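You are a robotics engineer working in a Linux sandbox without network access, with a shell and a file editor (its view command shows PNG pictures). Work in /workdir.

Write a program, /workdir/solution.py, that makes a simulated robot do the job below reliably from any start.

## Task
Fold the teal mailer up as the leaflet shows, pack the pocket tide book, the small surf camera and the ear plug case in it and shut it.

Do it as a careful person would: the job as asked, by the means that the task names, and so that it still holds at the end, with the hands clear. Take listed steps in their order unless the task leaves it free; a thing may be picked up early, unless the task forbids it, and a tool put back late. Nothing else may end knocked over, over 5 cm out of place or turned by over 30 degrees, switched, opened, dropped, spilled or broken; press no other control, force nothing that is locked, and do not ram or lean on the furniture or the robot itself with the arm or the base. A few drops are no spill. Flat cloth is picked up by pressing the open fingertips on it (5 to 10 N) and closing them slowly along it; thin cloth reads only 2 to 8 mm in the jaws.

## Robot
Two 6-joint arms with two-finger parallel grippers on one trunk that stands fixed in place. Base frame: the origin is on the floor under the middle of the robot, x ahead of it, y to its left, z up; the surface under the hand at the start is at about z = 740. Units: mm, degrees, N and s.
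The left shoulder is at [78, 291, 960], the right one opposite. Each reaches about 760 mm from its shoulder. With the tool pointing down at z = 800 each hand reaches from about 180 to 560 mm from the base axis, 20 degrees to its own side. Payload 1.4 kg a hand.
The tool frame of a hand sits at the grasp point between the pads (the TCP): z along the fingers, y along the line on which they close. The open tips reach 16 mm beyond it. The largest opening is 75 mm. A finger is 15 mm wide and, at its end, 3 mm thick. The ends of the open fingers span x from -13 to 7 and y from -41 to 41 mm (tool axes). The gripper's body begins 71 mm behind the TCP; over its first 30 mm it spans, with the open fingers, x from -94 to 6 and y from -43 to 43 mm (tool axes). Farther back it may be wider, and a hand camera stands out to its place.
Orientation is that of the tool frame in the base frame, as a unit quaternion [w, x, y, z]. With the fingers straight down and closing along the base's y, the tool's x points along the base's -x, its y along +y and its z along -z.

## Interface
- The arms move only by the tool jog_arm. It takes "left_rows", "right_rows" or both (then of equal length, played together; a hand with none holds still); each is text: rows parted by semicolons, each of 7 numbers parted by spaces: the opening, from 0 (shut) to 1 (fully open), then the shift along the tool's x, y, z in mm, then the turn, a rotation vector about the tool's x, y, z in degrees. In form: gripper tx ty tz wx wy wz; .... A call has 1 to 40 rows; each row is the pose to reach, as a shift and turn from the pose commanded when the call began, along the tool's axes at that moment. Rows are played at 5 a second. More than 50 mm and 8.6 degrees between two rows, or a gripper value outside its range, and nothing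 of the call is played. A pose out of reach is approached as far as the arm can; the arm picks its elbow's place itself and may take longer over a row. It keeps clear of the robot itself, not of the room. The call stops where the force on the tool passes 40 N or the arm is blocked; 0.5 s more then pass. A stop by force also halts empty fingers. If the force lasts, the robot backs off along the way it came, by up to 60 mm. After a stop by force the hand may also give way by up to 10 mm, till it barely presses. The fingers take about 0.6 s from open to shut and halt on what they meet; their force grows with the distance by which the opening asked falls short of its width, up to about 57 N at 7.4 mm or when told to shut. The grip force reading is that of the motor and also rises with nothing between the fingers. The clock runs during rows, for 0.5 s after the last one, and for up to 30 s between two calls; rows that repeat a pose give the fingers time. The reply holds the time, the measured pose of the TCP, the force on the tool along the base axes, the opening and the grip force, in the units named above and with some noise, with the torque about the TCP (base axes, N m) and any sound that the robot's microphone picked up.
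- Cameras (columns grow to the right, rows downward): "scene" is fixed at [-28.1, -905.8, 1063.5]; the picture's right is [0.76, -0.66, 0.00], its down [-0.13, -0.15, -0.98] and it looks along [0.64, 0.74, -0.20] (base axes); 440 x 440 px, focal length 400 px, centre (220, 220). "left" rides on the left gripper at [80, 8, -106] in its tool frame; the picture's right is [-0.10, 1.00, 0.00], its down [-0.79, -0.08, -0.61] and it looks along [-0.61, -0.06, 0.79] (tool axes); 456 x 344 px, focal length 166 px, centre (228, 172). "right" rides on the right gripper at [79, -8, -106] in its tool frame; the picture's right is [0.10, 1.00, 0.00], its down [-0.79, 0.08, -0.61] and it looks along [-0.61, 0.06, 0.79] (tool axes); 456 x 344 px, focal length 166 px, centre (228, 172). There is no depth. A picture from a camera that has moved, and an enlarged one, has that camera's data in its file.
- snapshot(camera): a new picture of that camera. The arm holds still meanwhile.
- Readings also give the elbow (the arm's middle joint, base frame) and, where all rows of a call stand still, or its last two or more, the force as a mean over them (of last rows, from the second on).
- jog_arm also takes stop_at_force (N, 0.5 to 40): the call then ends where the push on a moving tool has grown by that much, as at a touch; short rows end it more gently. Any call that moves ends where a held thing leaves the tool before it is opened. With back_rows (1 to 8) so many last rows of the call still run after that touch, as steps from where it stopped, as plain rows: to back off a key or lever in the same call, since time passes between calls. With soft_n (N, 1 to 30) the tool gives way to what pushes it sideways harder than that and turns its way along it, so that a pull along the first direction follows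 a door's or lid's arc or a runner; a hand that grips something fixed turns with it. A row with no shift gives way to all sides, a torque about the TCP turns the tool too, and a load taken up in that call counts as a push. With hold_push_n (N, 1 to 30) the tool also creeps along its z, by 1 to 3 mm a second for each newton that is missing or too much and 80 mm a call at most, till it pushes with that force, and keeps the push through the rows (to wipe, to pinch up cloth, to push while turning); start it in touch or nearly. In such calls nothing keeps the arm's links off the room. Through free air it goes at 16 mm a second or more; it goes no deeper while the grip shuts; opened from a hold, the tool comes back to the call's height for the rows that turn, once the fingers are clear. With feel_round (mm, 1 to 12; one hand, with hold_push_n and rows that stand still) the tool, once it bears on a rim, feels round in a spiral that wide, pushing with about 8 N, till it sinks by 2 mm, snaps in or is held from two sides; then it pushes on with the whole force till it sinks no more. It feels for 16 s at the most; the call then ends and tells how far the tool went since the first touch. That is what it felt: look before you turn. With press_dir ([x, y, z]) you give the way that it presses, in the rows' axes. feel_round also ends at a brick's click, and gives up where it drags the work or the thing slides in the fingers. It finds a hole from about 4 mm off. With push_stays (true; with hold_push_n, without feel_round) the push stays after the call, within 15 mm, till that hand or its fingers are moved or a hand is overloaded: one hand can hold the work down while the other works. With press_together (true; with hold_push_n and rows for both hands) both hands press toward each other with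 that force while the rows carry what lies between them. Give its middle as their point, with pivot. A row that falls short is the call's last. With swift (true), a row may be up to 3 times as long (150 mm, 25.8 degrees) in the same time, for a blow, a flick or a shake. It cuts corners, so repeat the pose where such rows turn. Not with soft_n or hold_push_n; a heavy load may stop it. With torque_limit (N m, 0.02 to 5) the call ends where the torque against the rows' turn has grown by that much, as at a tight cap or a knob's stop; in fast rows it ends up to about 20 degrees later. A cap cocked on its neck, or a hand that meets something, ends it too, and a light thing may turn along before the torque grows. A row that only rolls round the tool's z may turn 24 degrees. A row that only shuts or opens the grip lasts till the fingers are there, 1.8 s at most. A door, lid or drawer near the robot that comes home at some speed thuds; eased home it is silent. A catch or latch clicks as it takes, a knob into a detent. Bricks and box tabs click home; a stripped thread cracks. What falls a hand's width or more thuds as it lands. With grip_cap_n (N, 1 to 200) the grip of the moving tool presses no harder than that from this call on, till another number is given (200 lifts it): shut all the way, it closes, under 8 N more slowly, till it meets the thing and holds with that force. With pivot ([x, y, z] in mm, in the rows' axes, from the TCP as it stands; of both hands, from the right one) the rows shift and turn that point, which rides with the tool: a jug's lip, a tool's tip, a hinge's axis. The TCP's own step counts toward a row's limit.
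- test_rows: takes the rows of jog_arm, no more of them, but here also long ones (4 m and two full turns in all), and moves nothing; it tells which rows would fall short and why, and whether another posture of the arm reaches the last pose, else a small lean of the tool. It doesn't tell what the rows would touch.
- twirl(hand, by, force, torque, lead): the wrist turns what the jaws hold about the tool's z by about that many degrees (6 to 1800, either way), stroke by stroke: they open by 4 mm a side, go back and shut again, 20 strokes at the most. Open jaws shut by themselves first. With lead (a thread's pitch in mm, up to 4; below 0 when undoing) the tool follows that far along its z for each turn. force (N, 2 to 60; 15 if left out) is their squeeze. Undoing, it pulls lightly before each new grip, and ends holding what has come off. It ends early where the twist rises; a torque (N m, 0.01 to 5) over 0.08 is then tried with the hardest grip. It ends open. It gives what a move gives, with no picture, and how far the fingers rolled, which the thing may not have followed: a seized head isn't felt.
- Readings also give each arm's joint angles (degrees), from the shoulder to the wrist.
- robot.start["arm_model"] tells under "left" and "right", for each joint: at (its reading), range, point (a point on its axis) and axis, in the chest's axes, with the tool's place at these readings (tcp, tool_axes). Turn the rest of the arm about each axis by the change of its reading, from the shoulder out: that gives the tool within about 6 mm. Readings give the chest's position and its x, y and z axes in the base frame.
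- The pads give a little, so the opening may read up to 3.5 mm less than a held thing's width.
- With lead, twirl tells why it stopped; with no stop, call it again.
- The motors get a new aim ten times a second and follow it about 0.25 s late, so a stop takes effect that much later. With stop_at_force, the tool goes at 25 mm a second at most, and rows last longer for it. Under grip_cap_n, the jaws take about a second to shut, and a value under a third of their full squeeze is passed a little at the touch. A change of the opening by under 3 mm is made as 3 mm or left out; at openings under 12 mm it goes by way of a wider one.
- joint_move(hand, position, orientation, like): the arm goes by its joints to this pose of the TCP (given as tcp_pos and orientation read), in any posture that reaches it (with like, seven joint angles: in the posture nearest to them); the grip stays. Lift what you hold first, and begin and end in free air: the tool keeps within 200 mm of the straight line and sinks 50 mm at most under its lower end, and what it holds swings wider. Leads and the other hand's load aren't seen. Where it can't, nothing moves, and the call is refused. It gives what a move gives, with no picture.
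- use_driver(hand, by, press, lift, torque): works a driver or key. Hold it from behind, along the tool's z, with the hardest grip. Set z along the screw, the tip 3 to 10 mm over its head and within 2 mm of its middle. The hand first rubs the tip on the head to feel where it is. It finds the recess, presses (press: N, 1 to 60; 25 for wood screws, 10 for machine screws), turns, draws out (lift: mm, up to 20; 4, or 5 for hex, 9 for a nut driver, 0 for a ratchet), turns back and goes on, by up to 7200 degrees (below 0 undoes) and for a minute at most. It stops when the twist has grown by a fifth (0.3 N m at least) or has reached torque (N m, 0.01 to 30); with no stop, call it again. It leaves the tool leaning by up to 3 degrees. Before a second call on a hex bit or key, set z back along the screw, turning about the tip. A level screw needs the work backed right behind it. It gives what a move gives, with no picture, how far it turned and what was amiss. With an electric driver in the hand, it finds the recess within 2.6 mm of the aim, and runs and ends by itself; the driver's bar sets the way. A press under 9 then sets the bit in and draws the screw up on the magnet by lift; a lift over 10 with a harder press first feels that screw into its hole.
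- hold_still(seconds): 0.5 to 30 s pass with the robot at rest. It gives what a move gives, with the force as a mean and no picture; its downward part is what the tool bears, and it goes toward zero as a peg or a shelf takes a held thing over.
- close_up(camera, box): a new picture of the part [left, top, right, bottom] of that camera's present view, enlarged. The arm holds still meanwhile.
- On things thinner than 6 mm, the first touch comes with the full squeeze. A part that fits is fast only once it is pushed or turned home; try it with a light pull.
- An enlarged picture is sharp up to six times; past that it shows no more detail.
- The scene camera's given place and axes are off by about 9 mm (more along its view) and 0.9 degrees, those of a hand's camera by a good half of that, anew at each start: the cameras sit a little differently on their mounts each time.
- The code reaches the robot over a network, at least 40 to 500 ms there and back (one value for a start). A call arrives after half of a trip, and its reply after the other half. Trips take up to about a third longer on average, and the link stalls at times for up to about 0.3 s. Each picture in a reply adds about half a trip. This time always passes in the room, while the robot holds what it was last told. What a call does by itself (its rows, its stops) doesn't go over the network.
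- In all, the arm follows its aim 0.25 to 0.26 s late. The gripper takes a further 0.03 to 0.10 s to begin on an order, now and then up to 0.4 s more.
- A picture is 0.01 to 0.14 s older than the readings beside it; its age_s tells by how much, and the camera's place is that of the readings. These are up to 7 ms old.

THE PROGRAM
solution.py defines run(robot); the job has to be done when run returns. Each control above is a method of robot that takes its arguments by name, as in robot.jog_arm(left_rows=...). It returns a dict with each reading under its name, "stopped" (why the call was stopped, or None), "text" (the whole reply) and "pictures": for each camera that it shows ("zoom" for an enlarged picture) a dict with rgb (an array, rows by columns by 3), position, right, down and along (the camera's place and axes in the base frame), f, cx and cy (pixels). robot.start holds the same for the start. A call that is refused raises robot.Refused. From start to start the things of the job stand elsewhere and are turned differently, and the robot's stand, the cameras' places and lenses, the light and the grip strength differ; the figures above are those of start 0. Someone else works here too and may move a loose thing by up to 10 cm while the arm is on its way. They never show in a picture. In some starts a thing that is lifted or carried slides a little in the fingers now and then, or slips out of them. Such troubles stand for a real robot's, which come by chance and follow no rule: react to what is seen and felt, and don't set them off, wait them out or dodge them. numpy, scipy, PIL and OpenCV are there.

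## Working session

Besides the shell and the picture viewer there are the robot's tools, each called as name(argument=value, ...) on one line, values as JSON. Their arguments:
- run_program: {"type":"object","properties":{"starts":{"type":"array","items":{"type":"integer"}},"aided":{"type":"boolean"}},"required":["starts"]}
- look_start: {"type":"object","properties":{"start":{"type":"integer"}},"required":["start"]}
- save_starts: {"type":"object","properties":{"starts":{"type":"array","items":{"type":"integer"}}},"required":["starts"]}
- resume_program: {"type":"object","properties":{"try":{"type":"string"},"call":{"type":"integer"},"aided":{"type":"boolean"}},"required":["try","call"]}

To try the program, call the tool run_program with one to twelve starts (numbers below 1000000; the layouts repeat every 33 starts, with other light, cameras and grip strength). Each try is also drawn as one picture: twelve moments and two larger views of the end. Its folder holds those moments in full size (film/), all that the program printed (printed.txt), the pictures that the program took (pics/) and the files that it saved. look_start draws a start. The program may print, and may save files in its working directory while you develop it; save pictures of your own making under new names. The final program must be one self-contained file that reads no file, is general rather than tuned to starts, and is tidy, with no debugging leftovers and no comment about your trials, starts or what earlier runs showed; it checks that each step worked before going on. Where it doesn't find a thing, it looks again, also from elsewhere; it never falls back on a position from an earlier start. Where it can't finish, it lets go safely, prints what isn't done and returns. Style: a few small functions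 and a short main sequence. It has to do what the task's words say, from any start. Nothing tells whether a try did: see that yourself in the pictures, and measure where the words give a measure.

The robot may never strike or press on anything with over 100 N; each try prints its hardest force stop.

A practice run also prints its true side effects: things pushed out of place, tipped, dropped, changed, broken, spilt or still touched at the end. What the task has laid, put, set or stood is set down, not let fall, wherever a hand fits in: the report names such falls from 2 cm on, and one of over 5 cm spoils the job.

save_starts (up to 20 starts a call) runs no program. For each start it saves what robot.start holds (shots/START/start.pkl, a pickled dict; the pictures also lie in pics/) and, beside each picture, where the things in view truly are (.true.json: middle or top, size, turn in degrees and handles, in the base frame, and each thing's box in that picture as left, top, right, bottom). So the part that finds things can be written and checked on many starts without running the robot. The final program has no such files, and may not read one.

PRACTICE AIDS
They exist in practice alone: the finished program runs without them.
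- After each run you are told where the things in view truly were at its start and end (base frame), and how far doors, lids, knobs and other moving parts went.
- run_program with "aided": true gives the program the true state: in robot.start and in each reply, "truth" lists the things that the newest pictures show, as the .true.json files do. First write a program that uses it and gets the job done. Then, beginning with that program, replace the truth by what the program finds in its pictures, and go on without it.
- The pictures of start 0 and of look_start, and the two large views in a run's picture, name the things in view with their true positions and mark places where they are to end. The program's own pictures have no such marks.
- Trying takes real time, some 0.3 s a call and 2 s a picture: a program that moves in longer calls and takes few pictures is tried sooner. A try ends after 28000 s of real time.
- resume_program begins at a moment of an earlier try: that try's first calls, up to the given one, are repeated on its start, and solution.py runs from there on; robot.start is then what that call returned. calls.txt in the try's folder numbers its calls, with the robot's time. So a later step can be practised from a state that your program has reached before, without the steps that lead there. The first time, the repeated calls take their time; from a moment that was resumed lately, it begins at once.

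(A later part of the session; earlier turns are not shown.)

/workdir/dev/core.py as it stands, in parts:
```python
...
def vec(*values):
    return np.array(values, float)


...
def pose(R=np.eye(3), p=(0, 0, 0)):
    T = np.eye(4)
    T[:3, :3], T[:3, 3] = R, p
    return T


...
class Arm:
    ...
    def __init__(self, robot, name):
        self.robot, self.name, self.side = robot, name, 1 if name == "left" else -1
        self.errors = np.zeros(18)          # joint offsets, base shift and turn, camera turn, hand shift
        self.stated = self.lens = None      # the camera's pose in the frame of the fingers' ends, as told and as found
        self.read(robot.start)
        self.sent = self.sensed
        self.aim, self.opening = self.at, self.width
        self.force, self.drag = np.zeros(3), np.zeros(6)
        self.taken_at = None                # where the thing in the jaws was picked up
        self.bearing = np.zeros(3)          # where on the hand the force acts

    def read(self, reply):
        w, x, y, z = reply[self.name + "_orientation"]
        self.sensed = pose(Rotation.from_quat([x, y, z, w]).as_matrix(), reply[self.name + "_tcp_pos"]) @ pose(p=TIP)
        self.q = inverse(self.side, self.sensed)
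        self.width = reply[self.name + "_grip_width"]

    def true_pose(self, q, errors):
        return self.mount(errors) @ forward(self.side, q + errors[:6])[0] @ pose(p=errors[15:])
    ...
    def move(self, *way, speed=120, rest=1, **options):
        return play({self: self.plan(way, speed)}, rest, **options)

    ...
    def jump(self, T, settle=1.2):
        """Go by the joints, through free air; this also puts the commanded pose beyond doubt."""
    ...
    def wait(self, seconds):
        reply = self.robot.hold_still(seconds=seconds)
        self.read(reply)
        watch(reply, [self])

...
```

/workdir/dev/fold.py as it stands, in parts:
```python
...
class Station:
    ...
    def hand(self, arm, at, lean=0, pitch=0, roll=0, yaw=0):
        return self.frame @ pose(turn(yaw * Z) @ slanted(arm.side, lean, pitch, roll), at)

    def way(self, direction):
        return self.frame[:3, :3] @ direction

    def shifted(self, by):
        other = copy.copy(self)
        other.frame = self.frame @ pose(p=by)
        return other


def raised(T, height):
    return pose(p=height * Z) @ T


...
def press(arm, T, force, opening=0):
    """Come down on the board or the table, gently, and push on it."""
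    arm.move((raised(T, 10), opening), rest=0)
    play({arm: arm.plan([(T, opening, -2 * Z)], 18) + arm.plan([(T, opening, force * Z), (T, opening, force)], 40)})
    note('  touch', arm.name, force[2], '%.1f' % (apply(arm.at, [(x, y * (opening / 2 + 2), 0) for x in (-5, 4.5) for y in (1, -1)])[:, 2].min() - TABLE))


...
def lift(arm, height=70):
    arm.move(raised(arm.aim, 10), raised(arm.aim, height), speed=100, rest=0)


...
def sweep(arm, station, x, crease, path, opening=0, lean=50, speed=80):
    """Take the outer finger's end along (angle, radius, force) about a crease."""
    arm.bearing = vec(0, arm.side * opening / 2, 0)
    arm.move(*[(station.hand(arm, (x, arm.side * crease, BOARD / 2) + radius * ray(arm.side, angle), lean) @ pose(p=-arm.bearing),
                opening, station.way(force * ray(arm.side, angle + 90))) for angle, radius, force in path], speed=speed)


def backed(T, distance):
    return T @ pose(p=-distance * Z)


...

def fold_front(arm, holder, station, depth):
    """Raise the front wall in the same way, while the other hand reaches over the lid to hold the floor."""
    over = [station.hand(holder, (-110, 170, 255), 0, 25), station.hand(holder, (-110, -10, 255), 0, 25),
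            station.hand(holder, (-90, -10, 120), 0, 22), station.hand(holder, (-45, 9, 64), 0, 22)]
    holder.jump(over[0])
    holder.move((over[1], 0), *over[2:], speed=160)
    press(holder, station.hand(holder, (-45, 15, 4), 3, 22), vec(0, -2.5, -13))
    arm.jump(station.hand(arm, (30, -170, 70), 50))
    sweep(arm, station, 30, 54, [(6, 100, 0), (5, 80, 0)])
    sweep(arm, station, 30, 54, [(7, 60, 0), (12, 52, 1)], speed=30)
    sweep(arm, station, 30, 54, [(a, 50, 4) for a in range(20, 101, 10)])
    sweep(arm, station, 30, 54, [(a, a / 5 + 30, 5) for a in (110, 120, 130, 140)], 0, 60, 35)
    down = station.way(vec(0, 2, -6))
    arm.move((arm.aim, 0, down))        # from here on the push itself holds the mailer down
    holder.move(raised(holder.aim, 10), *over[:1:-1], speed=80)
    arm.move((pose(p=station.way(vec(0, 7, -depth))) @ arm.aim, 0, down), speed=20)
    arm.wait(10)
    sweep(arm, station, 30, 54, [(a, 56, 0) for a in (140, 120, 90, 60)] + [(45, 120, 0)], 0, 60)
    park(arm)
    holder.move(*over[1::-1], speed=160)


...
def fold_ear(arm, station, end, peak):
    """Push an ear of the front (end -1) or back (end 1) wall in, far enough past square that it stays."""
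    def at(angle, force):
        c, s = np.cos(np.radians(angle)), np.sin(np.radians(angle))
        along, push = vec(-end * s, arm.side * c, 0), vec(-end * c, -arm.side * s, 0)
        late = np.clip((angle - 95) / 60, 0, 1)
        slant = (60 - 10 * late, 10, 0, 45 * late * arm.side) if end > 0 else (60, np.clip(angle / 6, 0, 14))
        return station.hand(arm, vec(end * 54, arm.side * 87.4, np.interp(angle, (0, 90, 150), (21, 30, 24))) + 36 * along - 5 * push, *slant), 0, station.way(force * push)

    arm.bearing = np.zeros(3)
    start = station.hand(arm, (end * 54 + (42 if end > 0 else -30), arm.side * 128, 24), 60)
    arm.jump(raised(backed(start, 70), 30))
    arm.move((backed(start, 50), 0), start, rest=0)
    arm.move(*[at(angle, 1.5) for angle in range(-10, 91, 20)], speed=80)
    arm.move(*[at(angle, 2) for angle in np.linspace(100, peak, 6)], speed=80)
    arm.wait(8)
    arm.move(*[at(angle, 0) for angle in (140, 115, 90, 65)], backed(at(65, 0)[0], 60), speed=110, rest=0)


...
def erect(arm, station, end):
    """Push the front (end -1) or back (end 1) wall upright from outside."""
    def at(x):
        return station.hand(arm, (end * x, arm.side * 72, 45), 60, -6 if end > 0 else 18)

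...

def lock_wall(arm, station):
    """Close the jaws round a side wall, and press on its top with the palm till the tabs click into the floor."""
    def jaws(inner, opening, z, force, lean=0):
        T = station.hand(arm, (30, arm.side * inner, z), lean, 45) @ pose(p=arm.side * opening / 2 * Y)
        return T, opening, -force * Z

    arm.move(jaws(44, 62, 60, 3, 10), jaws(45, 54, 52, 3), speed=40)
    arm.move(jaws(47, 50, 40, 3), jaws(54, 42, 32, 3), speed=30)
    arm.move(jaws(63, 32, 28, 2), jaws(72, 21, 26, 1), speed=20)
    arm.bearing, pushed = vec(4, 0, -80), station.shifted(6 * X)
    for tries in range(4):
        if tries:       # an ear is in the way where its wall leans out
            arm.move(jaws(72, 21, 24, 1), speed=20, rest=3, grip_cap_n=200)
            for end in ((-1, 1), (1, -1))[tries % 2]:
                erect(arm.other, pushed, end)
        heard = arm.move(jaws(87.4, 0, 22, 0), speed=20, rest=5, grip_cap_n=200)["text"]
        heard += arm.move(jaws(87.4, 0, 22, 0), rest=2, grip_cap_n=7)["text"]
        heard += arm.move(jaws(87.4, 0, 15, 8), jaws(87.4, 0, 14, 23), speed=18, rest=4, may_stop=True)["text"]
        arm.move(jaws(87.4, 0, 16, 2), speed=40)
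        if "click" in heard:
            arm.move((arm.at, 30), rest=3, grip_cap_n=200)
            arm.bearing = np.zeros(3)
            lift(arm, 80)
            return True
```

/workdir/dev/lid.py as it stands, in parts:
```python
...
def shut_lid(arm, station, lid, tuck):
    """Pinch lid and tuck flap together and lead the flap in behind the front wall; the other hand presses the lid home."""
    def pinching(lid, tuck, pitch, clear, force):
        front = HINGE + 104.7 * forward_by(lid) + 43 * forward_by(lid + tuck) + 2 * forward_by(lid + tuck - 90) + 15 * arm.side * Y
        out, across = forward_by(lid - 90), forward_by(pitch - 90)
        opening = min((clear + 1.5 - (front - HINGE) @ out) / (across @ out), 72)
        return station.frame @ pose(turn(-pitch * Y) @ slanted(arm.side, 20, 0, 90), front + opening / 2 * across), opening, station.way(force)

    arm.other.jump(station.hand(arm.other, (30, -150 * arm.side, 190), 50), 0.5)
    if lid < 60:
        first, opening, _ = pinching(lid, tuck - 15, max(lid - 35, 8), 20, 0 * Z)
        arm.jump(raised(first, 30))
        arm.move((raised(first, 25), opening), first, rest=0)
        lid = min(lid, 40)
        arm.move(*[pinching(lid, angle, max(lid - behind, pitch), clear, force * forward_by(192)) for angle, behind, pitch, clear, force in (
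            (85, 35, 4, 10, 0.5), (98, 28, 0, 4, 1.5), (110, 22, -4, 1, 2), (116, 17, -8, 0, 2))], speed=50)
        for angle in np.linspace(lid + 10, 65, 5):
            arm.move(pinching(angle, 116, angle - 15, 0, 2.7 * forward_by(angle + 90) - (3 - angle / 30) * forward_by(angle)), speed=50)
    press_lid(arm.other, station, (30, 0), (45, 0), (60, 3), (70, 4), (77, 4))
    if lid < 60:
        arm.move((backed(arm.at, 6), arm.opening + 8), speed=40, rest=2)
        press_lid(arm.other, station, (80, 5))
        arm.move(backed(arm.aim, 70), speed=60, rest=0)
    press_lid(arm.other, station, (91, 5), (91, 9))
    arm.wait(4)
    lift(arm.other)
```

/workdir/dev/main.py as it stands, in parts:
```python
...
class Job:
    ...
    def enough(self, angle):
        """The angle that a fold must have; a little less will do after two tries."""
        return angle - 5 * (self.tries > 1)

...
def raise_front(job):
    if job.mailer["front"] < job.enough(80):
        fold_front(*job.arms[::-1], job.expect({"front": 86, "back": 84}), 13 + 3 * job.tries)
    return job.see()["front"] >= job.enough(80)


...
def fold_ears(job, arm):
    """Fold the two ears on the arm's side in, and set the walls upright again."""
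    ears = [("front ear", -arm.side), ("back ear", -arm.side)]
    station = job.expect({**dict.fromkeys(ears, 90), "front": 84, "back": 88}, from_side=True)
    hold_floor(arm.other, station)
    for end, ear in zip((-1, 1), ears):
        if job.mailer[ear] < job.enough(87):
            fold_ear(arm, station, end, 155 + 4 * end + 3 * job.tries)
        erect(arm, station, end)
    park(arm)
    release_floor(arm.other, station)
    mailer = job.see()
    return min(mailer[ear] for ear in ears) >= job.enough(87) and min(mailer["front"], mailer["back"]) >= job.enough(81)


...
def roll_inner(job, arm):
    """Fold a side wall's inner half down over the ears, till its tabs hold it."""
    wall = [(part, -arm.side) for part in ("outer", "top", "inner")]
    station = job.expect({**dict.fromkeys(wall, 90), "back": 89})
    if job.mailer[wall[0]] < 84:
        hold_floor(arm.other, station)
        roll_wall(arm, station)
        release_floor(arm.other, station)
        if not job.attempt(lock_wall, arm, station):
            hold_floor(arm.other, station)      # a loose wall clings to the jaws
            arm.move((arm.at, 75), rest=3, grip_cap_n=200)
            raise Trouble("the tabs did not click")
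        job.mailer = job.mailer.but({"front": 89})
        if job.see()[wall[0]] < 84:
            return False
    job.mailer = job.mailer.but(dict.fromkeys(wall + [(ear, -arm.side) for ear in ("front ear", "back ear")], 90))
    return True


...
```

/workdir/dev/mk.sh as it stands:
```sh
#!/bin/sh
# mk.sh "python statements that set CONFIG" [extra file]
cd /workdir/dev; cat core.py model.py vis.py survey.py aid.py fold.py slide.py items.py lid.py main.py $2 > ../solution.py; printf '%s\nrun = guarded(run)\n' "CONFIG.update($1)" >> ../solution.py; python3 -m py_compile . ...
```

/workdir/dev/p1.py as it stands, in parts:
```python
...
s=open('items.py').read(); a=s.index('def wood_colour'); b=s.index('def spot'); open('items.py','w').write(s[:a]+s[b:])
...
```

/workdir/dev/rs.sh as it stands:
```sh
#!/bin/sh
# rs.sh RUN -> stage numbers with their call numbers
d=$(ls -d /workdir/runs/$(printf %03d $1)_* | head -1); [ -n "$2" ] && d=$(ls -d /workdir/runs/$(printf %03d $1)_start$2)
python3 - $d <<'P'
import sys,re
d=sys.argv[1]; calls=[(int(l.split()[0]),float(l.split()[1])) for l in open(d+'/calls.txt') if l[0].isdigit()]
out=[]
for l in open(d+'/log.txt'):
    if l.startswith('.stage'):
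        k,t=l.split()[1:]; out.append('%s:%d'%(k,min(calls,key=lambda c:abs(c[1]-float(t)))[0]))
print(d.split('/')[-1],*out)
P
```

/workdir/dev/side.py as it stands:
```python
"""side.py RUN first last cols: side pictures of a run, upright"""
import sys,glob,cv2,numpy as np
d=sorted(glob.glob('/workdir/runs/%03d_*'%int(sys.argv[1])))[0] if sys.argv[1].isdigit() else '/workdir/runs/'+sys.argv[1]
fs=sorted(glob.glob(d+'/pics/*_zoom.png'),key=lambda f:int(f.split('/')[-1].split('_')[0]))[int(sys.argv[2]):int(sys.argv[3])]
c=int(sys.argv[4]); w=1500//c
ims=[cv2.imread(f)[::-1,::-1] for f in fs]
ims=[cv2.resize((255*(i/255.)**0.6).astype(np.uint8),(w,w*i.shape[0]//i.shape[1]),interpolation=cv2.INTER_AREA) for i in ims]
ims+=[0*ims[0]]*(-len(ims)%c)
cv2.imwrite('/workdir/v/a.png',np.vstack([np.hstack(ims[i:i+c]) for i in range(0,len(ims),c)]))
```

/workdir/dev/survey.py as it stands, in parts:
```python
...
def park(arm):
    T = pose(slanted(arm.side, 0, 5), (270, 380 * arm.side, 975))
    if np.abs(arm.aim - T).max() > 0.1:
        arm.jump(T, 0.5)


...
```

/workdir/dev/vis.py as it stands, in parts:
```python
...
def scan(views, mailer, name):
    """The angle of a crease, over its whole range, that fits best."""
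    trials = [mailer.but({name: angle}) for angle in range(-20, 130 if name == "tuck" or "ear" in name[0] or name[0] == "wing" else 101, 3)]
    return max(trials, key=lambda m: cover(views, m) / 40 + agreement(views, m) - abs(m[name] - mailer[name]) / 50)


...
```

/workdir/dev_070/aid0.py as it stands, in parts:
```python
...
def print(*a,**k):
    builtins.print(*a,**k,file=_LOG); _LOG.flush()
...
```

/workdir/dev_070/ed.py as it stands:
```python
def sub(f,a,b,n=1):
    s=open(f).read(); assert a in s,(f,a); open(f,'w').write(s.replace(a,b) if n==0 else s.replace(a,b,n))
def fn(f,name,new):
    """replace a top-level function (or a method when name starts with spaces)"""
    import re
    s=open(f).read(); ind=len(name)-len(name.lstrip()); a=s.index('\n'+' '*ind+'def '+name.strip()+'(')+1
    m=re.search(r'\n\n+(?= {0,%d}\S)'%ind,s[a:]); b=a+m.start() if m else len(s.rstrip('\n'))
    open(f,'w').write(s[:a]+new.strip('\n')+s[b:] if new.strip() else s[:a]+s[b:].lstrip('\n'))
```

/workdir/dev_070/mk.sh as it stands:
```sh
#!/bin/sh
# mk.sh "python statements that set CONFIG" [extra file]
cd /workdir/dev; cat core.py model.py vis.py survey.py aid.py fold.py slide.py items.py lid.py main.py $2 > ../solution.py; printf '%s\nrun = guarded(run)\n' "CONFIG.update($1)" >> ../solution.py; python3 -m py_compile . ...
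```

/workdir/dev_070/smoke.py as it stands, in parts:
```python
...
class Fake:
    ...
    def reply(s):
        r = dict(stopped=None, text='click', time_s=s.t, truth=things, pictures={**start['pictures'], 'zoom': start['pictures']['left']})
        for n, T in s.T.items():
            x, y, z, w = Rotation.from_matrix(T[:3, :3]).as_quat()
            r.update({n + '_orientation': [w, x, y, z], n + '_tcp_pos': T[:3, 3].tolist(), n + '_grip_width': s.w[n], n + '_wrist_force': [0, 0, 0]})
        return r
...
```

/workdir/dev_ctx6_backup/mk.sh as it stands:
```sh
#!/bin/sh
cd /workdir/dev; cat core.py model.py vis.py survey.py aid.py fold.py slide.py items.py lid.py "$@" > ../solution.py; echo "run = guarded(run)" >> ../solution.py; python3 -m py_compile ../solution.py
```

```bash
cd /workdir/dev; python3 - <<'E'
from ed import *
fn('fold.py','fold_front','''def fold_front(arm, holder, station, peak):
    """Raise the front wall in the same way; the other hand reaches over the lid to hold the floor, then backs the mailer."""
    over = [station.hand(holder, (-110, 170, 255), 0, 25), station.hand(holder, (-110, -10, 255), 0, 25),
            station.hand(holder, (-90, -10, 120), 0, 22), station.hand(holder, (-45, 9, 64), 0, 22)]
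    holder.jump(over[0])
    holder.move((over[1], 0), *over[2:], speed=160)
    press(holder, station.hand(holder, (-45, 15, 4), 3, 22), vec(0, -2.5, -13))
    arm.jump(station.hand(arm, (30, -170, 70), 50))
    sweep(arm, station, 30, 54, [(6, 100, 0), (5, 80, 0)])
    sweep(arm, station, 30, 54, [(7, 60, 0), (12, 52, 1)], speed=30)
    sweep(arm, station, 30, 54, [(a, 50, 4) for a in range(20, 101, 10)])
    sweep(arm, station, 30, 54, [(a, a / 5 + 30, 5) for a in (110, 120, 130, 140)], 0, 60, 35)
    arm.move((arm.aim, 0, station.way(vec(0, 2, -6))))      # from here on the push itself holds the mailer down
    holder.move(raised(holder.aim, 10), over[3], speed=80, rest=0)
    holder.move(*over[2::-1], station.hand(holder, (0, 130, 50), 55), speed=160, rest=0)
    press(holder, station.hand(holder, (20, 68, 1), 55), vec(0, -3, -13))
    sweep(arm, station.shifted(10 * Y), 30, 54, [(a, 54, 5) for a in (148, peak)], 0, 60, 25)
    arm.wait(8)
    sweep(arm, station.shifted(10 * Y), 30, 54, [(a, 56, 0) for a in (140, 120, 90, 60)] + [(45, 120, 0)], 0, 60)
    park(arm)
    holder.move(raised(holder.aim, 10), backed(holder.aim, 90), rest=0)
''')
sub('main.py','13 + 3 * job.tries)','158 + 4 * job.tries)')
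sub('fold.py','arm.side * 72, 45), 60, -6','arm.side * 76, 45), 63, -6')
sub('fold.py','(end * 54 + (42 if end > 0 else -30), arm.side','(end * 96, arm.side')
sub('vis.py','130 if name == "tuck" or "ear" in name[0] or name[0] == "wing" else 101','130 if "ear" in name[0] or name[0] == "wing" else 101')
sub('lid.py','pinching(lid, tuck - 15, max','pinching(lid, min(tuck, 88) - 15, max')
E
./mk.sh 'resume=("092_start52",7),until="folding the right outer"'; ./rs.sh 92 55
```

```text
092_start55 1:102 2:118 3:134 4:153 5:230 6:259 7:292 8:321 9:339 10:435 11:488 12:516 13:546 14:595
```

resume_program(try="092_start52", call=267, aided=true)

```text
start 52: the program ran to its end; ended at 781 s after 158 calls; force stops 0; side effects: none; picture: runs/100_start52/film.png
truly, at the start (base frame, mm): teal mailer middle [509.0, -10.0, 741.0], turned 52.0 degrees; pocket tide book middle [493.0, 333.0, 748.0], turned 130.0 degrees; teal mailer inside top [506.0, -7.0, 743.0], turned 52.0 degrees; small surf camera middle [524.0, -267.0, 752.0], turned -146.0 degrees; ear plug case middle [368.0, 343.0, 749.0], turned -94.0 degrees; teal mailer tuck flap middle [313.0, 145.0, 741.0], turned to -0.0 degrees (shut 90.0, open 0.0); teal mailer right lid wing middle [440.0, 176.0, 741.0], turned to 0.0 degrees (shut 90.0, open 0.0); teal mailer lid middle [376.0, 96.0, 741.0], turned to -0.0 degrees (shut 90.0, open 0.0); teal mailer right back ear middle [512.0, 130.0, 741.0], turned to 0.0 degrees (shut 90.0, open 0.0); teal mailer left lid wing middle [312.0, 15.0, 741.0], turned to 0.0 degrees (shut 90.0, open 0.0); teal mailer back wall middle [442.0, 44.0, 741.0], turned to -0.0 degrees (shut 90.0, open 0.0); teal mailer left back ear middle [374.0,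 -45.0, 741.0], turned to 0.0 degrees (shut 90.0, open 0.0); teal mailer right outer wall middle [585.0, 87.0, 741.0], turned to -0.0 degrees (shut 90.0, open 0.0); teal mailer right wall top middle [606.0, 114.0, 741.0], turned to 0.0 degrees (shut 90.0, open 0.0); teal mailer left inner wall middle [390.0, -160.0, 741.0], turned to 0.0 degrees (shut 90.0, open 0.0); teal mailer right inner wall middle [628.0, 141.0, 741.0], turned to 0.0 degrees (shut 90.0, open 0.0)
truly, at the end (base frame, mm): teal mailer middle [429.0, 101.0, 741.0], turned -90.0 degrees; pocket tide book middle [452.0, 565.0, 748.0], turned -179.0 degrees; teal mailer inside top [433.0, 101.0, 743.0], turned -90.0 degrees; small surf camera middle [371.0, -332.0, 752.0], turned -89.0 degrees; ear plug case middle [355.0, 562.0, 749.0], turned -100.0 degrees; teal mailer left inner wall middle [428.0, 293.0, 742.0], turned to -0.0 degrees (shut 90.0, open 0.0); teal mailer left lid wing middle [485.0, 204.0, 857.0], turned to 1.2 degrees (shut 90.0, open 0.0); teal mailer left front ear middle [395.0, 187.0, 774.0], turned to 93.0 degrees (shut 90.0, open 0.0); teal mailer left wall top middle [428.0, 259.0, 742.0], turned to 0.2 degrees (shut 90.0, open 0.0); teal mailer left outer wall middle [428.0, 224.0, 742.0], turned to 0.0 degrees (shut 90.0, open 0.0); teal mailer left back ear middle [459.0, 190.0, 772.0], turned to 88.3 degrees (shut 90.0, open 0.0); teal mailer tuck flap middle [490.0, 102.0, 937.0], turned to 0.6 degrees (shut 90.0, open 0.0); teal mailer front wall middle [371.0, 101.0, 772.0], turned to 83.3 degrees (shut 90.0, open 0.0); teal mailer lid middle [487.0, 102.0, 857.0], turned to -1.4 degrees (shut 90.0, open 0.0); teal mailer right inner wall middle [430.0, -90.0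, 742.0], turned to -0.0 degrees (shut 90.0, open 0.0); teal mailer back wall middle [484.0, 102.0, 773.0], turned to 88.8 degrees (shut 90.0, open 0.0)
truly, parts that move: teal mailer tuck flap turns from 90 (shut) to 0 (open) degrees: -0 at the start, -0.1 to 3.6 on the way, 0.6 at the end; teal mailer right lid wing turns from 90 (shut) to 0 (open) degrees: 0 at the start, -0.1 to 0.5 on the way, 0.5 at the end; teal mailer lid turns from 90 (shut) to 0 (open) degrees: -0 at the start, -5.7 to 11.6 on the way, -1.4 at the end; teal mailer right back ear turns from 90 (shut) to 0 (open) degrees: 0 at the start, -37.4 to 159.8 on the way, 95.1 at the end; teal mailer left lid wing turns from 90 (shut) to 0 (open) degrees: 0 at the start, 0 to 1.3 on the way, 1.2 at the end; teal mailer back wall turns from 90 (shut) to 0 (open) degrees: -0 at the start, -0.1 to 149.2 on the way, 88.8 at the end; teal mailer left back ear turns from 90 (shut) to 0 (open) degrees: 0 at the start, -37.4 to 148.9 on the way, 88.3 at the end; teal mailer right outer wall turns from 90 (shut) to 0 (open) degrees: -0 at the start, -0 to 2.4 on the way, 0.3 at the end
```

```bash
cd /workdir/dev; cat > sg.sh <<'E'
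#!/bin/sh
# sg.sh RUN from to [pattern]: the log lines of these stages in which something changed
d=$(ls -d /workdir/runs/$1* | head -1)
awk -v a=$2 -v b=$3 '/^.stage/{on=($2>=a&&$2<=b)} on' $d/log.txt | grep -E "${4:-stage| (fr|ba|li|tu|[RL][a-z]+)-?[0-9]|M\(|see|AGAIN|TROUBLE|heard|stopped|share|in box}" | sed -E 's/ +/ /g; s/\.[0-9]*//g; s/\[ /[/g; s/ \]/]/g; s/ H\[[^]]*\]//g' | cut -c1-${W:-140}
E
chmod +x sg.sh; ./sg.sh 100 7 10
```

```text
stage 7 430
t439 l[397 69 751] e[-0 -0 -2] F[-0 -0 2] w0 ba84
t442 l[393 69 746] e[-4 -0 2] F[-1 2 19] w0 ba82
t452 r[481 14 787] e[2 -4 -3] F[-7 -7 3] w0 M(440 71 10 t0) fr92
t455 r[473 43 775] e[-2 -10 -2] F[-4 -8 6] w0 fr137 Rfe-4 Lfe-4
t457 r[473 43 773] e[-1 -11 -4] F[-3 -6 8] w0 Rfe-6 Lfe-6
t459 l[397 63 803] e[-0 -0 -0] F[-0 0 -2] w0 M(438 80 12 t0)
t465 l[428 190 788] e[-2 1 -1] F[-4 -3 2] w0 fr138
t467 l[457 134 748] e[0 4 -2] F[-4 2 2] w0 ba86
t472 r[474 56 771] e[0 -13 9] F[-8 -12 10] w0 fr142 Rfe-12 Lfe-12
t480 r[474 56 770] e[0 -12 8] F[-3 -9 10] w0 Rfe-16 Lfe-16
t484 r[489 -63 822] e[0 0 -3] F[-4 0 -1] w0 M(436 81 10 t0) fr86 Rfe-4
t489 l[446 203 790] e[-2 0 -1] F[-1 -1 -1] w0 M(436 78 9 t0)
t492 l[387 95 1008] e[-1 -1 0] F[-4 2 -2] w0 M(431 41 11 t0) Lfe-4
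 see (437 34 10) err(-2 1 0) fr85/86 ba87/87
stage 8 502
t514 l[419 -21 773] e[-0 2 -4] F[-1 0 2] w2 M(430 46 11 t0) fr88
t521 l[378 119 777] e[1 -0 -0] F[2 -2 -2] w2 M(425 101 -89 t5) fr86 ba84
t522 l[378 120 777] e[-0 0 -0] F[2 -1 -0] w30 M(425 101 -89 t0)
 see (432 94 -90) err(1 -0 -0)
stage 9 541
t559 l[414 183 769] e[-1 -2 -0] F[-0 0 0] w0 fr84 Lfe97
t561 l[393 148 764] e[-7 -3 0] F[3 2 -2] w0 fr76 Lfe157
t572 l[400 252 795] e[0 0 -1] F[2 0 -3] w0 Lfe94
t582 l[367 169 783] e[-10 -0 -1] F[-6 2 4] w0 M(427 101 -90 t0) fr93
t584 l[319 248 822] e[1 1 -1] F[-1 -2 2] w0 fr86
t592 l[447 184 768] e[-4 -1 -2] F[2 3 -2] w0 Lbe94
t595 l[476 150 769] e[6 1 5] F[2 0 -2] w0 ba72 Lbe149
t608 l[446 253 796] e[-0 1 -0] F[-2 -2 -0] w0 Lbe88
t618 l[492 168 781] e[3 -1 -3] F[6 2 -2] w0 ba92
t620 l[556 248 822] e[-1 0 -2] F[8 4 -3] w0 ba88
 see (435 95 -91) err(0 -1 1) Lfe93/92 Lbe88/89 fr85/83 ba88/88
stage 10 658
t684 r[414 0 768] e[-2 -1 -1] F[3 -0 -4] w0 Rfe85
t686 r[393 36 760] e[-8 0 -3] F[0 -1 2] w0 fr79 Rfe155
t694 r[393 36 760] e[-9 0 -3] F[1 -0 3] w0 Rfe157
t696 r[398 -63 797] e[-0 -0 0] F[1 1 -4] w0 Rfe93
t706 r[367 17 785] e[-11 -0 0] F[-7 -3 4] w0 fr92
t708 r[313 -56 820] e[-4 0 -3] F[-0 1 -4] w0 M(429 102 -90 t0) fr86
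t716 r[452 -0 767] e[-0 -1 -2] F[3 -1 -2] w0 Rbe85
t720 r[479 40 773] e[7 2 9] F[0 0 -2] w0 ba67 Rbe160
t732 r[445 -63 797] e[-1 1 0] F[4 2 -3] w0 fr83 Rbe95
t743 r[490 16 783] e[0 -0 -1] F[0 0 -2] w0 ba92
t745 r[559 -61 826] e[1 1 0] F[-1 1 0] w0 ba89
t751 l[425 104 845] e[-0 -2 1] F[-1 0 -2] w0 tu1
 see (436 94 -91) err(1 -0 1) Rfe93/94 Rbe95/94 fr83/82 ba89/88
```

```bash
cd /workdir/runs; python3 - <<'E'
import re,glob
for d in sorted(glob.glob('085_*')+glob.glob('092_*')+glob.glob('079_*')):
    st=0; s={}; shown=False; M=None; M0=None
    L=open(d+'/log.txt').read().split('\n')
    off=1 if d<'080' else 0
    for i,l in enumerate(L):
        if l.startswith('.stage'): st=int(l.split()[1])+off; shown=False; M0=M; s0=dict(s)
        if l.startswith('.t'):
            for k,v in re.findall(r' (fr|ba|li|[RL][a-z]+)(-?\d+)(?= |$)',l): s[k]=int(v)
            m=re.search(r'M\((\S+) (\S+) (\S+)',l)
            if m: M=tuple(map(int,m.groups()))
            f=re.search(r'F\[ *(\S+) +(\S+) +(\S+?) *\]',l)
            if st in (13,14) and not shown and f and float(f[3])>17 and re.search(r'w(8|9|10)\(',l):
                shown=True; c='L' if st==13 else 'R'
                print(d,c,'start fr%s ba%s'%(s0.get('fr'),s0.get('ba')),'fe%s be%s'%(s0.get(c+'fe'),s0.get(c+'be')),'| before fr%s ba%s'%(p.get('fr'),p.get('ba')),'top',s.get(c+'t'),'click' if 'click' in l+L[i-1]+L[i-2] else 'NO','dM',[a-b for a,b in zip(M,M0)], re.search(r'e\[[^\]]*\]',l)[0],f[3])
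            p=dict(s)
E
```

```text
085_start1 L start fr85 ba86 fe94 be88 | before fr85 ba86 top 89 click dM [6, -5, -1] e[-7.8 -5.  -8.8] 21.
085_start1 R start fr88 ba86 fe89 be92 | before fr88 ba86 top 90 click dM [6, 10, 0] e[-1.8  4.8 -6.2] 20.
085_start2 L start fr86 ba89 fe92 be88 | before fr86 ba87 top 81 click dM [9, -9, -1] e[ 1.5 -4.1 -2.8] 21.
085_start2 R start fr88 ba87 fe91 be90 | before fr88 ba87 top 73 NO dM [7, 12, 0] e[0.  7.1 2.1] 25.
085_start3 L start fr86 ba87 fe93 be96 | before fr86 ba87 top 90 click dM [8, -6, -1] e[-0.4 -2.6 -1.4] 24.
085_start3 R start fr88 ba87 fe94 be94 | before fr88 ba87 top 71 NO dM [7, 10, 0] e[-1.3  4.2  0.6] 25.
085_start4 L start fr85 ba85 fe93 be89 | before fr85 ba85 top 90 click dM [5, -6, -1] e[-11.2  -1.2  -7.8] 25.
085_start4 R start fr88 ba88 fe89 be91 | before fr88 ba88 top 90 click dM [4, 2, 0] e[-4.2  0.7 -4.6] 24.
092_start33 L start fr87 ba86 fe94 be87 | before fr87 ba86 top 73 NO dM [8, -11, -2] e[-2.1 -7.1  1.4] 28.
092_start33 R start fr90 ba89 fe89 be90 | before fr90 ba89 top 69 NO dM [4, 0, 0] e[-7.8 -0.8 -4.8] 25.
092_start38 L start fr85 ba88 fe92 be94 | before fr85 ba86 top 81 click dM [6, -8, -1] e[-1.5 -5.6  0.5] 26.
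092_start38 R start fr87 ba86 fe93 be96 | before fr87 ba88 top 90 click dM [6, 9, 0] e[-2.1  4.8 -4.3] 24.
092_start49 L start fr85 ba85 fe95 be89 | before fr85 ba85 top 90 click dM [6, -5, -1] e[-7.6 -1.9 -9.3] 22.
092_start49 R start fr88 ba88 fe91 be91 | before fr88 ba88 top 90 click dM [-9, 9, 7] e[-0.4  5.  -2.2] 25.
092_start52 L start fr82 ba87 fe97 be87 | before fr84 ba87 top 85 click dM [5, -4, -1] e[-4.   0.1 -5.7] 20.
092_start52 R start fr88 ba87 fe93 be95 | before fr88 ba87 top 90 click dM [5, 7, 0] e[-5.1  2.8 -3.7] 25.
092_start55 L start fr83 ba88 fe92 be88 | before fr84 ba86 top 70 NO dM [9, -9, 0] e[-4.7 -3.9 -1. ] 26.
```

```bash
cd /workdir/runs; python3 - <<'E'
import re,glob
for d in sorted(glob.glob('085_*')+glob.glob('092_*')):
    st=0; s={}
    L=open(d+'/log.txt').read().split('\n')
    for i,l in enumerate(L):
        if l.startswith('.stage'): st=int(l.split()[1])
        if l.startswith('.t'):
            for k,v in re.findall(r' (fr|ba|li|[RL][a-z]+)(-?\d+)(?= |$)',l): s[k]=int(v)
            f=re.search(r'F\[ *(\S+) +(\S+) +(\S+?) *\]',l)
            g=lambda l: re.search(r'w\d+\(([^)]*)\)',l)
            if st in (13,14) and f and float(f[3])>17 and g(l):
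                c='L' if st==13 else 'R'; e=re.search(r'e\[([^\]]*)\]',l)[1].split(); z=re.search(r'[lr]\[([^\]]*)\]',l)[1].split()[2]
                t=re.search(r' t(\d)\)',L[i-2]+L[i-1])
                print(d[2:].replace('_start','/'),c,'CLICK' if 'click' in l else 'early' if 'click' in L[i-1]+L[i-2] else 'no   ',s.get(c+'o'),s.get(c+'t'),s.get(c+'i'),'|',*[g(x)[1] if g(x) else '-' for x in L[i-2:i+1]],'| z',z,'e',*e,'F',*f.groups(),'tilt',t and t[1],'fr',s['fr'],'ba',s['ba'])
E
```

```text
5/1 L CLICK 90 89 92 | 8.3 g56 9.0 g10 9.3 g5 | z 745.2 e -7.8 -5. -8.8 F 0. -3. 21. tilt 2 fr 88 ba 86
5/1 R CLICK 90 90 90 | 8.6 g52 9.0 g10 9.3 g4 | z 747.8 e -1.8 4.8 -6.2 F -0. 2. 20. tilt 3 fr 88 ba 89
5/2 L CLICK 90 81 99 | 8.4 g53 9.3 g9 9.3 g9 | z 751.2 e 1.5 -4.1 -2.8 F -2. -0. 21. tilt 2 fr 88 ba 87
5/2 R no    90 73 107 | 8.7 g36 8.7 g36 8.7 g36 | z 756.1 e 0. 7.1 2.1 F -5. 0. 25. tilt 2 fr 88 ba 87
5/2 R early 90 88 92 | 8.7 g52 9.3 g9 9.3 g9 | z 750. e -4.8 -3.1 -4. F -2. 1. 25. tilt 0 fr 89 ba 89
5/3 L CLICK 89 90 90 | 8.4 g52 9.2 g9 9.5 g5 | z 752.6 e -0.4 -2.6 -1.4 F -2. -0. 24. tilt 1 fr 88 ba 87
5/3 R no    89 71 109 | 8.6 g35 8.6 g35 8.6 g34 | z 754.6 e -1.3 4.2 0.6 F -6. -1. 25. tilt 2 fr 88 ba 87
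5/3 R CLICK 89 90 90 | 8.4 g55 9.2 g10 9.5 g5 | z 749.5 e -4. -2.9 -4.5 F -2. 1. 25. tilt 0 fr 88 ba 89
5/4 L CLICK 90 90 90 | 8.2 g59 9.2 g10 9.3 g6 | z 746.2 e -11.2 -1.2 -7.8 F -2. 0. 25. tilt 1 fr 88 ba 88
5/4 R CLICK 90 90 90 | 8.4 g59 9.2 g10 9.4 g5 | z 749.4 e -4.2 0.7 -4.6 F -2. 0. 24. tilt 1 fr 88 ba 88
2/33 L no    90 73 107 | 8.7 g29 8.7 g29 8.7 g30 | z 755.4 e -2.1 -7.1 1.4 F -7. 2. 28. tilt 2 fr 87 ba 86
2/33 L no    90 82 98 | 8.7 g57 9.2 g10 9.2 g9 | z 749.6 e -4.2 -6.3 -4.4 F -2. 2. 21. tilt 1 fr 87 ba 89
2/33 L no    90 84 96 | 8.4 g58 9.2 g9 9.2 g9 | z 748.2 e -5.6 -6.3 -5.8 F 0. -1. 23. tilt 1 fr 90 ba 89
2/33 L no    90 86 96 | 8.7 g58 9.2 g10 9.2 g9 | z 748.3 e -6.9 -6.7 -5.7 F -2. 0. 22. tilt 1 fr 90 ba 89
2/33 R no    90 69 111 | 8.1 g55 9.0 g10 9.0 g10 | z 749.2 e -7.8 -0.8 -4.8 F -2. -0. 25. tilt 0 fr 90 ba 89
2/33 R no    90 74 106 | 8.1 g56 9.0 g10 9.0 g12 | z 750.5 e -4.7 -1.4 -3.5 F -3. -1. 25. tilt 0 fr 90 ba 89
2/33 R CLICK 90 80 100 | 8.4 g54 9.0 g9 9.2 g11 | z 750.4 e -5.4 -0.9 -3.6 F -3. 0. 26. tilt 0 fr 90 ba 89
2/38 L CLICK 90 81 99 | 8.8 g22 8.8 g22 9.0 g23 | z 754.5 e -1.5 -5.6 0.5 F -7. -0. 26. tilt 1 fr 87 ba 86
2/38 R CLICK 90 90 90 | 8.3 g59 9.1 g11 9.4 g6 | z 749.7 e -2.1 4.8 -4.3 F -3. 0. 24. tilt 3 fr 89 ba 88
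2/49 L CLICK 90 90 90 | 8.4 g59 9.1 g10 9.3 g6 | z 744.7 e -7.6 -1.9 -9.3 F 0. -1. 22. tilt 1 fr 88 ba 88
2/49 R CLICK 90 90 90 | 8.4 g59 9.1 g10 9.3 g5 | z 751.8 e -0.4 5. -2.2 F -2. -1. 25. tilt 2 fr 88 ba 88
2/52 L CLICK 90 85 95 | 8.3 g55 9.0 g9 9.4 g5 | z 748.3 e -4. 0.1 -5.7 F 1. 0. 20. tilt 0 fr 88 ba 87
2/52 R CLICK 90 90 90 | 8.3 g54 9.0 g10 9.4 g5 | z 750.3 e -5.1 2.8 -3.7 F -2. 1. 25. tilt 1 fr 88 ba 89
2/55 L no    90 70 110 | 8.6 g24 8.6 g24 8.9 g24 | z 753. e -4.7 -3.9 -1. F -6. 1. 26. tilt 2 fr 84 ba 86
2/55 L CLICK 90 83 98 | 8.6 g55 9.2 g9 9.2 g10 | z 747.5 e -6.1 1.3 -6.5 F -2. -1. 24. tilt 0 fr 88 ba 89
2/55 R no    32 0 1 | - - 11.6 g55 | z 852. e 76.6 13.7 74. F -4. 6. 27. tilt None fr 91 ba 91
```

```bash
cd /workdir/dev
python3 - <<'E'
from ed import *
fn('fold.py','fold_front','''def fold_front(arm, holder, station, depth):
    """Raise the front wall in the same way, while the other hand reaches over the lid to hold the floor."""
    over = [station.hand(holder, (-110, 170, 255), 0, 25), station.hand(holder, (-110, -10, 255), 0, 25),
            station.hand(holder, (-90, -10, 120), 0, 22), station.hand(holder, (-45, 9, 64), 0, 22)]
    holder.jump(over[0])
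    holder.move((over[1], 0), *over[2:], speed=160)
    press(holder, station.hand(holder, (-45, 15, 4), 3, 22), vec(0, -2.5, -13))
    arm.jump(station.hand(arm, (30, -170, 70), 50))
    sweep(arm, station, 30, 54, [(6, 100, 0), (5, 80, 0)])
    sweep(arm, station, 30, 54, [(7, 60, 0), (12, 52, 1)], speed=30)
    sweep(arm, station, 30, 54, [(a, 50, 4) for a in range(20, 101, 10)])
    sweep(arm, station, 30, 54, [(a, a / 5 + 30, 5) for a in (110, 120, 130, 140)], 0, 60, 35)
    down = station.way(vec(0, 2, -6))
    arm.move((arm.aim, 0, down))        # from here on the push itself holds the mailer down
    holder.move(raised(holder.aim, 10), *over[:1:-1], speed=80)
    arm.move((pose(p=station.way(vec(0, 7, -depth))) @ arm.aim, 0, down), speed=20)
    arm.wait(10)
    sweep(arm, station, 30, 54, [(a, 56, 0) for a in (140, 120, 90, 60)] + [(45, 120, 0)], 0, 60)
    park(arm)
    holder.move(*over[1::-1], speed=160)
''')
sub('main.py','158 + 4 * job.tries)','13 + 3 * job.tries)')
sub('fold.py','(end * 96, arm.side','(end * 54 + (42 if end > 0 else -30), arm.side')
sub('main.py','''            fold_ear(arm, station, end, 155 + 4 * end + 3 * job.tries)
        erect(arm, station, end)
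''','''            fold_ear(arm, station, end, 155 + 4 * end + 3 * job.tries)
    erect(arm, station, 1)
    erect(arm, station, -1)
''')
sub('main.py','mailer["back"]) >= job.enough(81)','mailer["back"]) >= job.enough(80)')
sub('core.py','''        self.width = reply[self.name + "_grip_width"]
''','''        self.width = reply[self.name + "_grip_width"]
        self.clicks += "".join(re.findall("heard:.*", reply.get("text", ""))).count("click")
''')
sub('core.py','''        self.read(robot.start)
''','''        self.clicks = 0                     # how many were heard so far
        self.read(robot.start)
''')
fn('fold.py','lock_wall','''def lock_wall(arm, station):
    """Close the jaws round a side wall, and press on its top with the palm till the tabs click into the floor."""
    def jaws(inner, opening, z, force, lean=0):
        T = station.hand(arm, (30, arm.side * inner, z), lean, 45) @ pose(p=arm.side * opening / 2 * Y)
        return T, opening, -force * Z

    arm.move(jaws(44, 62, 60, 3, 10), jaws(45, 54, 52, 3), speed=40)
    arm.move(jaws(47, 50, 40, 3), jaws(54, 42, 32, 3), speed=30)
    arm.move(jaws(63, 32, 28, 2), jaws(72, 21, 26, 1), speed=20)
    arm.bearing, clicks = vec(4, 0, -80), arm.clicks
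    arm.move(jaws(87.4, 0, 23, 0), speed=20, rest=5, grip_cap_n=200)
    station = station.shifted(0.7 * station.way(Y) @ (arm.at - arm.aim)[:3, 3] * Y)
    for tries in range(5):
        arm.move(jaws(75, 18, 24, 1), speed=20, rest=3, grip_cap_n=200)
        for end in ((-1, 1), (1, -1))[tries % 2] if tries > 1 else ():      # an ear is in the way where its wall leans out
            erect(arm.other, station.shifted(8 * X), end)
        arm.move(jaws(87.4, 0, 22, 0), speed=20, rest=5, grip_cap_n=200)
        arm.move(jaws(87.4, 0, 22, 0), rest=2, grip_cap_n=7)
        arm.move(jaws(87.4, 0, 15, 8), jaws(87.4, 0, 14, 23), speed=18, rest=4, may_stop=True)
        arm.move(jaws(87.4, 0, 16, 2), speed=40)
        if arm.clicks >= clicks + (2 if tries < 2 else 1):
            arm.move((arm.at, 30), rest=3, grip_cap_n=200)
            arm.bearing = np.zeros(3)
            lift(arm, 80)
            return True
''')
E
./mk.sh 'resume=("092_start55",13),until="packing"'
```

```text
(no output)
```

resume_program(try="092_start55", call=546, aided=true)

```text
start 55: the program ran to its end; ended at 1035 s after 72 calls; force stops 0; side effects: none; picture: runs/101_start55/film.png
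truly, at the start (base frame, mm): teal mailer middle [420.0, 56.0, 741.0], turned -75.0 degrees; pocket tide book middle [670.0, 356.0, 748.0], turned 61.0 degrees; teal mailer inside top [424.0, 57.0, 743.0], turned -75.0 degrees; small surf camera middle [629.0, -203.0, 752.0], turned -35.0 degrees; ear plug case middle [448.0, 497.0, 749.0], turned 91.0 degrees; teal mailer right front ear middle [367.0, -73.0, 741.0], turned to -0.0 degrees (shut 90.0, open 0.0); teal mailer left inner wall middle [371.0, 241.0, 741.0], turned to 0.0 degrees (shut 90.0, open 0.0); teal mailer left wall top middle [380.0, 208.0, 741.0], turned to 0.0 degrees (shut 90.0, open 0.0); teal mailer front wall middle [338.0, 34.0, 741.0], turned to -0.0 degrees (shut 90.0, open 0.0); teal mailer left front ear middle [310.0, 142.0, 741.0], turned to -0.0 degrees (shut 90.0, open 0.0); teal mailer left outer wall middle [389.0, 175.0, 741.0], turned to -0.0 degrees (shut 90.0, open 0.0); teal mailer right outer wall middle [451.0, -62.0, 741.0], turned to -0.0 degrees (shut 90.0, open 0.0); teal mailer right wall top middle [460.0, -96.0, 741.0], turned to 0.0 degrees (shut 90.0, open 0.0); teal mailer right inner wall middle [469.0, -129.0, 741.0], turned to 0.0 degrees (shut 90.0, open 0.0); teal mailer left back ear middle [473.0, 185.0, 741.0], turned to 0.0 degrees (shut 90.0, open 0.0); teal mailer right back ear middle [530.0, -30.0, 741.0], turned to 0.0 degrees (shut 90.0, open 0.0)
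truly, at the end (base frame, mm): teal mailer middle [466.0, 93.0, 741.0], turned -93.0 degrees; pocket tide book middle [498.0, 563.0, 748.0], turned -2.0 degrees; teal mailer inside top [470.0, 93.0, 743.0], turned -93.0 degrees; small surf camera middle [415.0, -336.0, 752.0], turned 90.0 degrees; ear plug case middle [405.0, 561.0, 749.0], turned 64.0 degrees; teal mailer left wall top middle [470.0, 181.0, 805.0], turned to 84.8 degrees (shut 90.0, open 0.0); teal mailer left front ear middle [440.0, 182.0, 772.0], turned to 89.5 degrees (shut 90.0, open 0.0); teal mailer left lid wing middle [526.0, 193.0, 857.0], turned to 1.1 degrees (shut 90.0, open 0.0); teal mailer left outer wall middle [470.0, 184.0, 773.0], turned to 89.6 degrees (shut 90.0, open 0.0); teal mailer left inner wall middle [470.0, 177.0, 774.0], turned to 94.5 degrees (shut 90.0, open 0.0); teal mailer left back ear middle [501.0, 179.0, 772.0], turned to 89.5 degrees (shut 90.0, open 0.0); teal mailer front wall middle [411.0, 96.0, 773.0], turned to 89.2 degrees (shut 90.0, open 0.0); teal mailer tuck flap middle [523.0, 90.0, 937.0], turned to 0.6 degrees (shut 90.0, open 0.0); teal mailer lid middle [521.0, 90.0, 857.0], turned to -0.2 degrees (shut 90.0, open 0.0); teal mailer back wall middle [520.0, 90.0, 773.0], turned to 89.2 degrees (shut 90.0, open 0.0); teal mailer right lid wing middle [516.0, -12.0, 857.0], turned to 1.2 degrees (shut 90.0, open 0.0)
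truly, parts that move: teal mailer right front ear turns from 90 (shut) to 0 (open) degrees: -0 at the start, -9.2 to 149 on the way, 89.5 at the end; teal mailer left inner wall turns from 90 (shut) to 0 (open) degrees: 0 at the start, 0 to 109.8 on the way, 94.5 at the end; teal mailer left wall top turns from 90 (shut) to 0 (open) degrees: 0 at the start, 0 to 94.8 on the way, 84.8 at the end; teal mailer front wall turns from 90 (shut) to 0 (open) degrees: -0 at the start, -0 to 140.9 on the way, 89.2 at the end; teal mailer left front ear turns from 90 (shut) to 0 (open) degrees: -0 at the start, -9.2 to 154.4 on the way, 89.5 at the end; teal mailer left outer wall turns from 90 (shut) to 0 (open) degrees: -0 at the start, -0 to 90.4 on the way, 89.6 at the end; teal mailer right outer wall turns from 90 (shut) to 0 (open) degrees: -0 at the start, -0 to 90.4 on the way, 89.6 at the end; teal mailer right wall top turns from 90 (shut) to 0 (open) degrees: 0 at the start, 0 to 99.1 on the way, 82.6 at the end
```

```bash
cd /workdir/dev; ./sg.sh 101 13 14 'w(8|9|10)\(|w18|see|AGAIN|TROU|heard'; ./mk.sh 'resume=("092_start33",13),until="packing"'
```

```text
t944 l[475 164 765] e[-0 -6 2] F[-1 -2 5] w8(8 g55) M(458 81 -95 t2) Lt70 Li110
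t946 l[470 165 757] e[-4 2 -6] F[-3 1 1] w18 M(458 84 -94 t0)
t948 l[472 168 758] e[-2 1 -3] F[-1 -1 3] w8(8 g55) M(460 85 -94 t0)
t949 l[472 168 758] e[-2 1 -3] F[-1 0 2] w9(9 g10)
t952 l[464 170 744] e[-10 3 -9] F[-3 0 25] w9(9 g10) fr88 ba88 Lt85 Li96 |heard: click, click
t954 l[472 168 756] e[-2 1 0] F[-0 0 2] w9(9 g10)
 see (444 89 -96) err(-1 -1 0) Lo90/91 Lt85/4 Li94/23 ba88/87
t1008 r[469 5 768] e[5 7 5] F[2 3 -0] w8(8 g55) M(468 103 -95 t2) Rt72 Ri109
t1010 r[460 5 757] e[-3 -1 -6] F[-2 -3 1] w18 M(468 101 -95 t0) Rt70
t1011 r[462 3 758] e[-1 -0 -3] F[2 2 0] w8(8 g55) M(468 99 -95 t0)
t1012 r[462 4 758] e[-2 0 -3] F[0 1 -0] w9(9 g9)
t1016 r[455 2 743] e[-8 -1 -10] F[-2 2 24] w9(9 g10) Rt82 Ri98 |heard: click, click
t1018 r[463 2 755] e[-0 -0 -0] F[-1 2 4] w9(9 g10)
 see (450 88 -94) err(-1 -1 0) Ro90/89 Rt83/35 Ri97/82 ba88/89
```

resume_program(try="092_start33", call=592, aided=true)

```text
start 33: the program ran to its end; ended at 1194 s after 73 calls; force stops 0; side effects: none; picture: runs/102_start33/film.png
truly, at the start (base frame, mm): teal mailer middle [510.0, -36.0, 741.0], turned 142.0 degrees; pocket tide book middle [487.0, 432.0, 748.0], turned -22.0 degrees; teal mailer inside top [507.0, -39.0, 743.0], turned 142.0 degrees; small surf camera middle [601.0, -335.0, 752.0], turned -12.0 degrees; ear plug case middle [439.0, 225.0, 749.0], turned 54.0 degrees; teal mailer right lid wing middle [324.0, -106.0, 741.0], turned to 0.0 degrees (shut 90.0, open 0.0); teal mailer lid middle [405.0, -170.0, 741.0], turned to -0.0 degrees (shut 90.0, open 0.0); teal mailer right back ear middle [370.0, -34.0, 741.0], turned to 0.0 degrees (shut 90.0, open 0.0); teal mailer tuck flap middle [356.0, -233.0, 741.0], turned to -0.0 degrees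 (shut 90.0, open 0.0); teal mailer back wall middle [457.0, -104.0, 741.0], turned to -0.0 degrees (shut 90.0, open 0.0); teal mailer right inner wall middle [359.0, 82.0, 741.0], turned to 0.0 degrees (shut 90.0, open 0.0); teal mailer right outer wall middle [413.0, 39.0, 741.0], turned to -0.0 degrees (shut 90.0, open 0.0); teal mailer right wall top middle [386.0, 61.0, 741.0], turned to -0.0 degrees (shut 90.0, open 0.0); teal mailer left lid wing middle [486.0, -233.0, 741.0], turned to 0.0 degrees (shut 90.0, open 0.0); teal mailer right front ear middle [474.0, 99.0, 741.0], turned to -0.0 degrees (shut 90.0, open 0.0); teal mailer left back ear middle [546.0, -171.0, 741.0], turned to 0.0 degrees (shut 90.0, open 0.0)
truly, at the end (base frame, mm): teal mailer middle [448.0, 84.0, 741.0], turned -92.0 degrees; pocket tide book middle [408.0, 556.0, 748.0], turned 1.0 degrees; teal mailer inside top [452.0, 84.0, 743.0], turned -92.0 degrees; small surf camera middle [397.0, -349.0, 752.0], turned 91.0 degrees; ear plug case middle [512.0, 554.0, 749.0], turned 64.0 degrees; teal mailer left wall top middle [450.0, 172.0, 805.0], turned to 89.5 degrees (shut 90.0, open 0.0); teal mailer left lid wing middle [506.0, 185.0, 857.0], turned to 0.4 degrees (shut 90.0, open 0.0); teal mailer left front ear middle [420.0, 172.0, 772.0], turned to 89.5 degrees (shut 90.0, open 0.0); teal mailer left outer wall middle [450.0, 175.0, 773.0], turned to 89.6 degrees (shut 90.0, open 0.0); teal mailer left inner wall middle [450.0, 168.0, 774.0], turned to 89.9 degrees (shut 90.0, open 0.0); teal mailer left back ear middle [481.0, 171.0, 772.0], turned to 89.5 degrees (shut 90.0, open 0.0); teal mailer tuck flap middle [505.0, 82.0, 937.0], turned to 0.5 degrees (shut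 90.0, open 0.0); teal mailer front wall middle [393.0, 85.0, 773.0], turned to 89.3 degrees (shut 90.0, open 0.0); teal mailer lid middle [504.0, 82.0, 857.0], turned to -0.4 degrees (shut 90.0, open 0.0); teal mailer back wall middle [502.0, 82.0, 773.0], turned to 89.3 degrees (shut 90.0, open 0.0); teal mailer right lid wing middle [500.0, -20.0, 857.0], turned to 0.9 degrees (shut 90.0, open 0.0)
truly, parts that move: teal mailer right lid wing turns from 90 (shut) to 0 (open) degrees: 0 at the start, 0 to 1.1 on the way, 0.9 at the end; teal mailer lid turns from 90 (shut) to 0 (open) degrees: -0 at the start, -3.5 to 11.9 on the way, -0.4 at the end; teal mailer right back ear turns from 90 (shut) to 0 (open) degrees: 0 at the start, -33.8 to 151.3 on the way, 89.5 at the end; teal mailer tuck flap turns from 90 (shut) to 0 (open) degrees: -0 at the start, -0.1 to 3.7 on the way, 0.5 at the end; teal mailer back wall turns from 90 (shut) to 0 (open) degrees: -0 at the start, -0.1 to 148.4 on the way, 89.3 at the end; teal mailer right inner wall turns from 90 (shut) to 0 (open) degrees: 0 at the start, -0.1 to 107.5 on the way, 88.9 at the end; teal mailer right outer wall turns from 90 (shut) to 0 (open) degrees: -0 at the start, -0 to 90.3 on the way, 89.6 at the end; teal mailer right wall top turns from 90 (shut) to 0 (open) degrees: -0 at the start, -0 to 99.1 on the way, 90.4 at the end
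```

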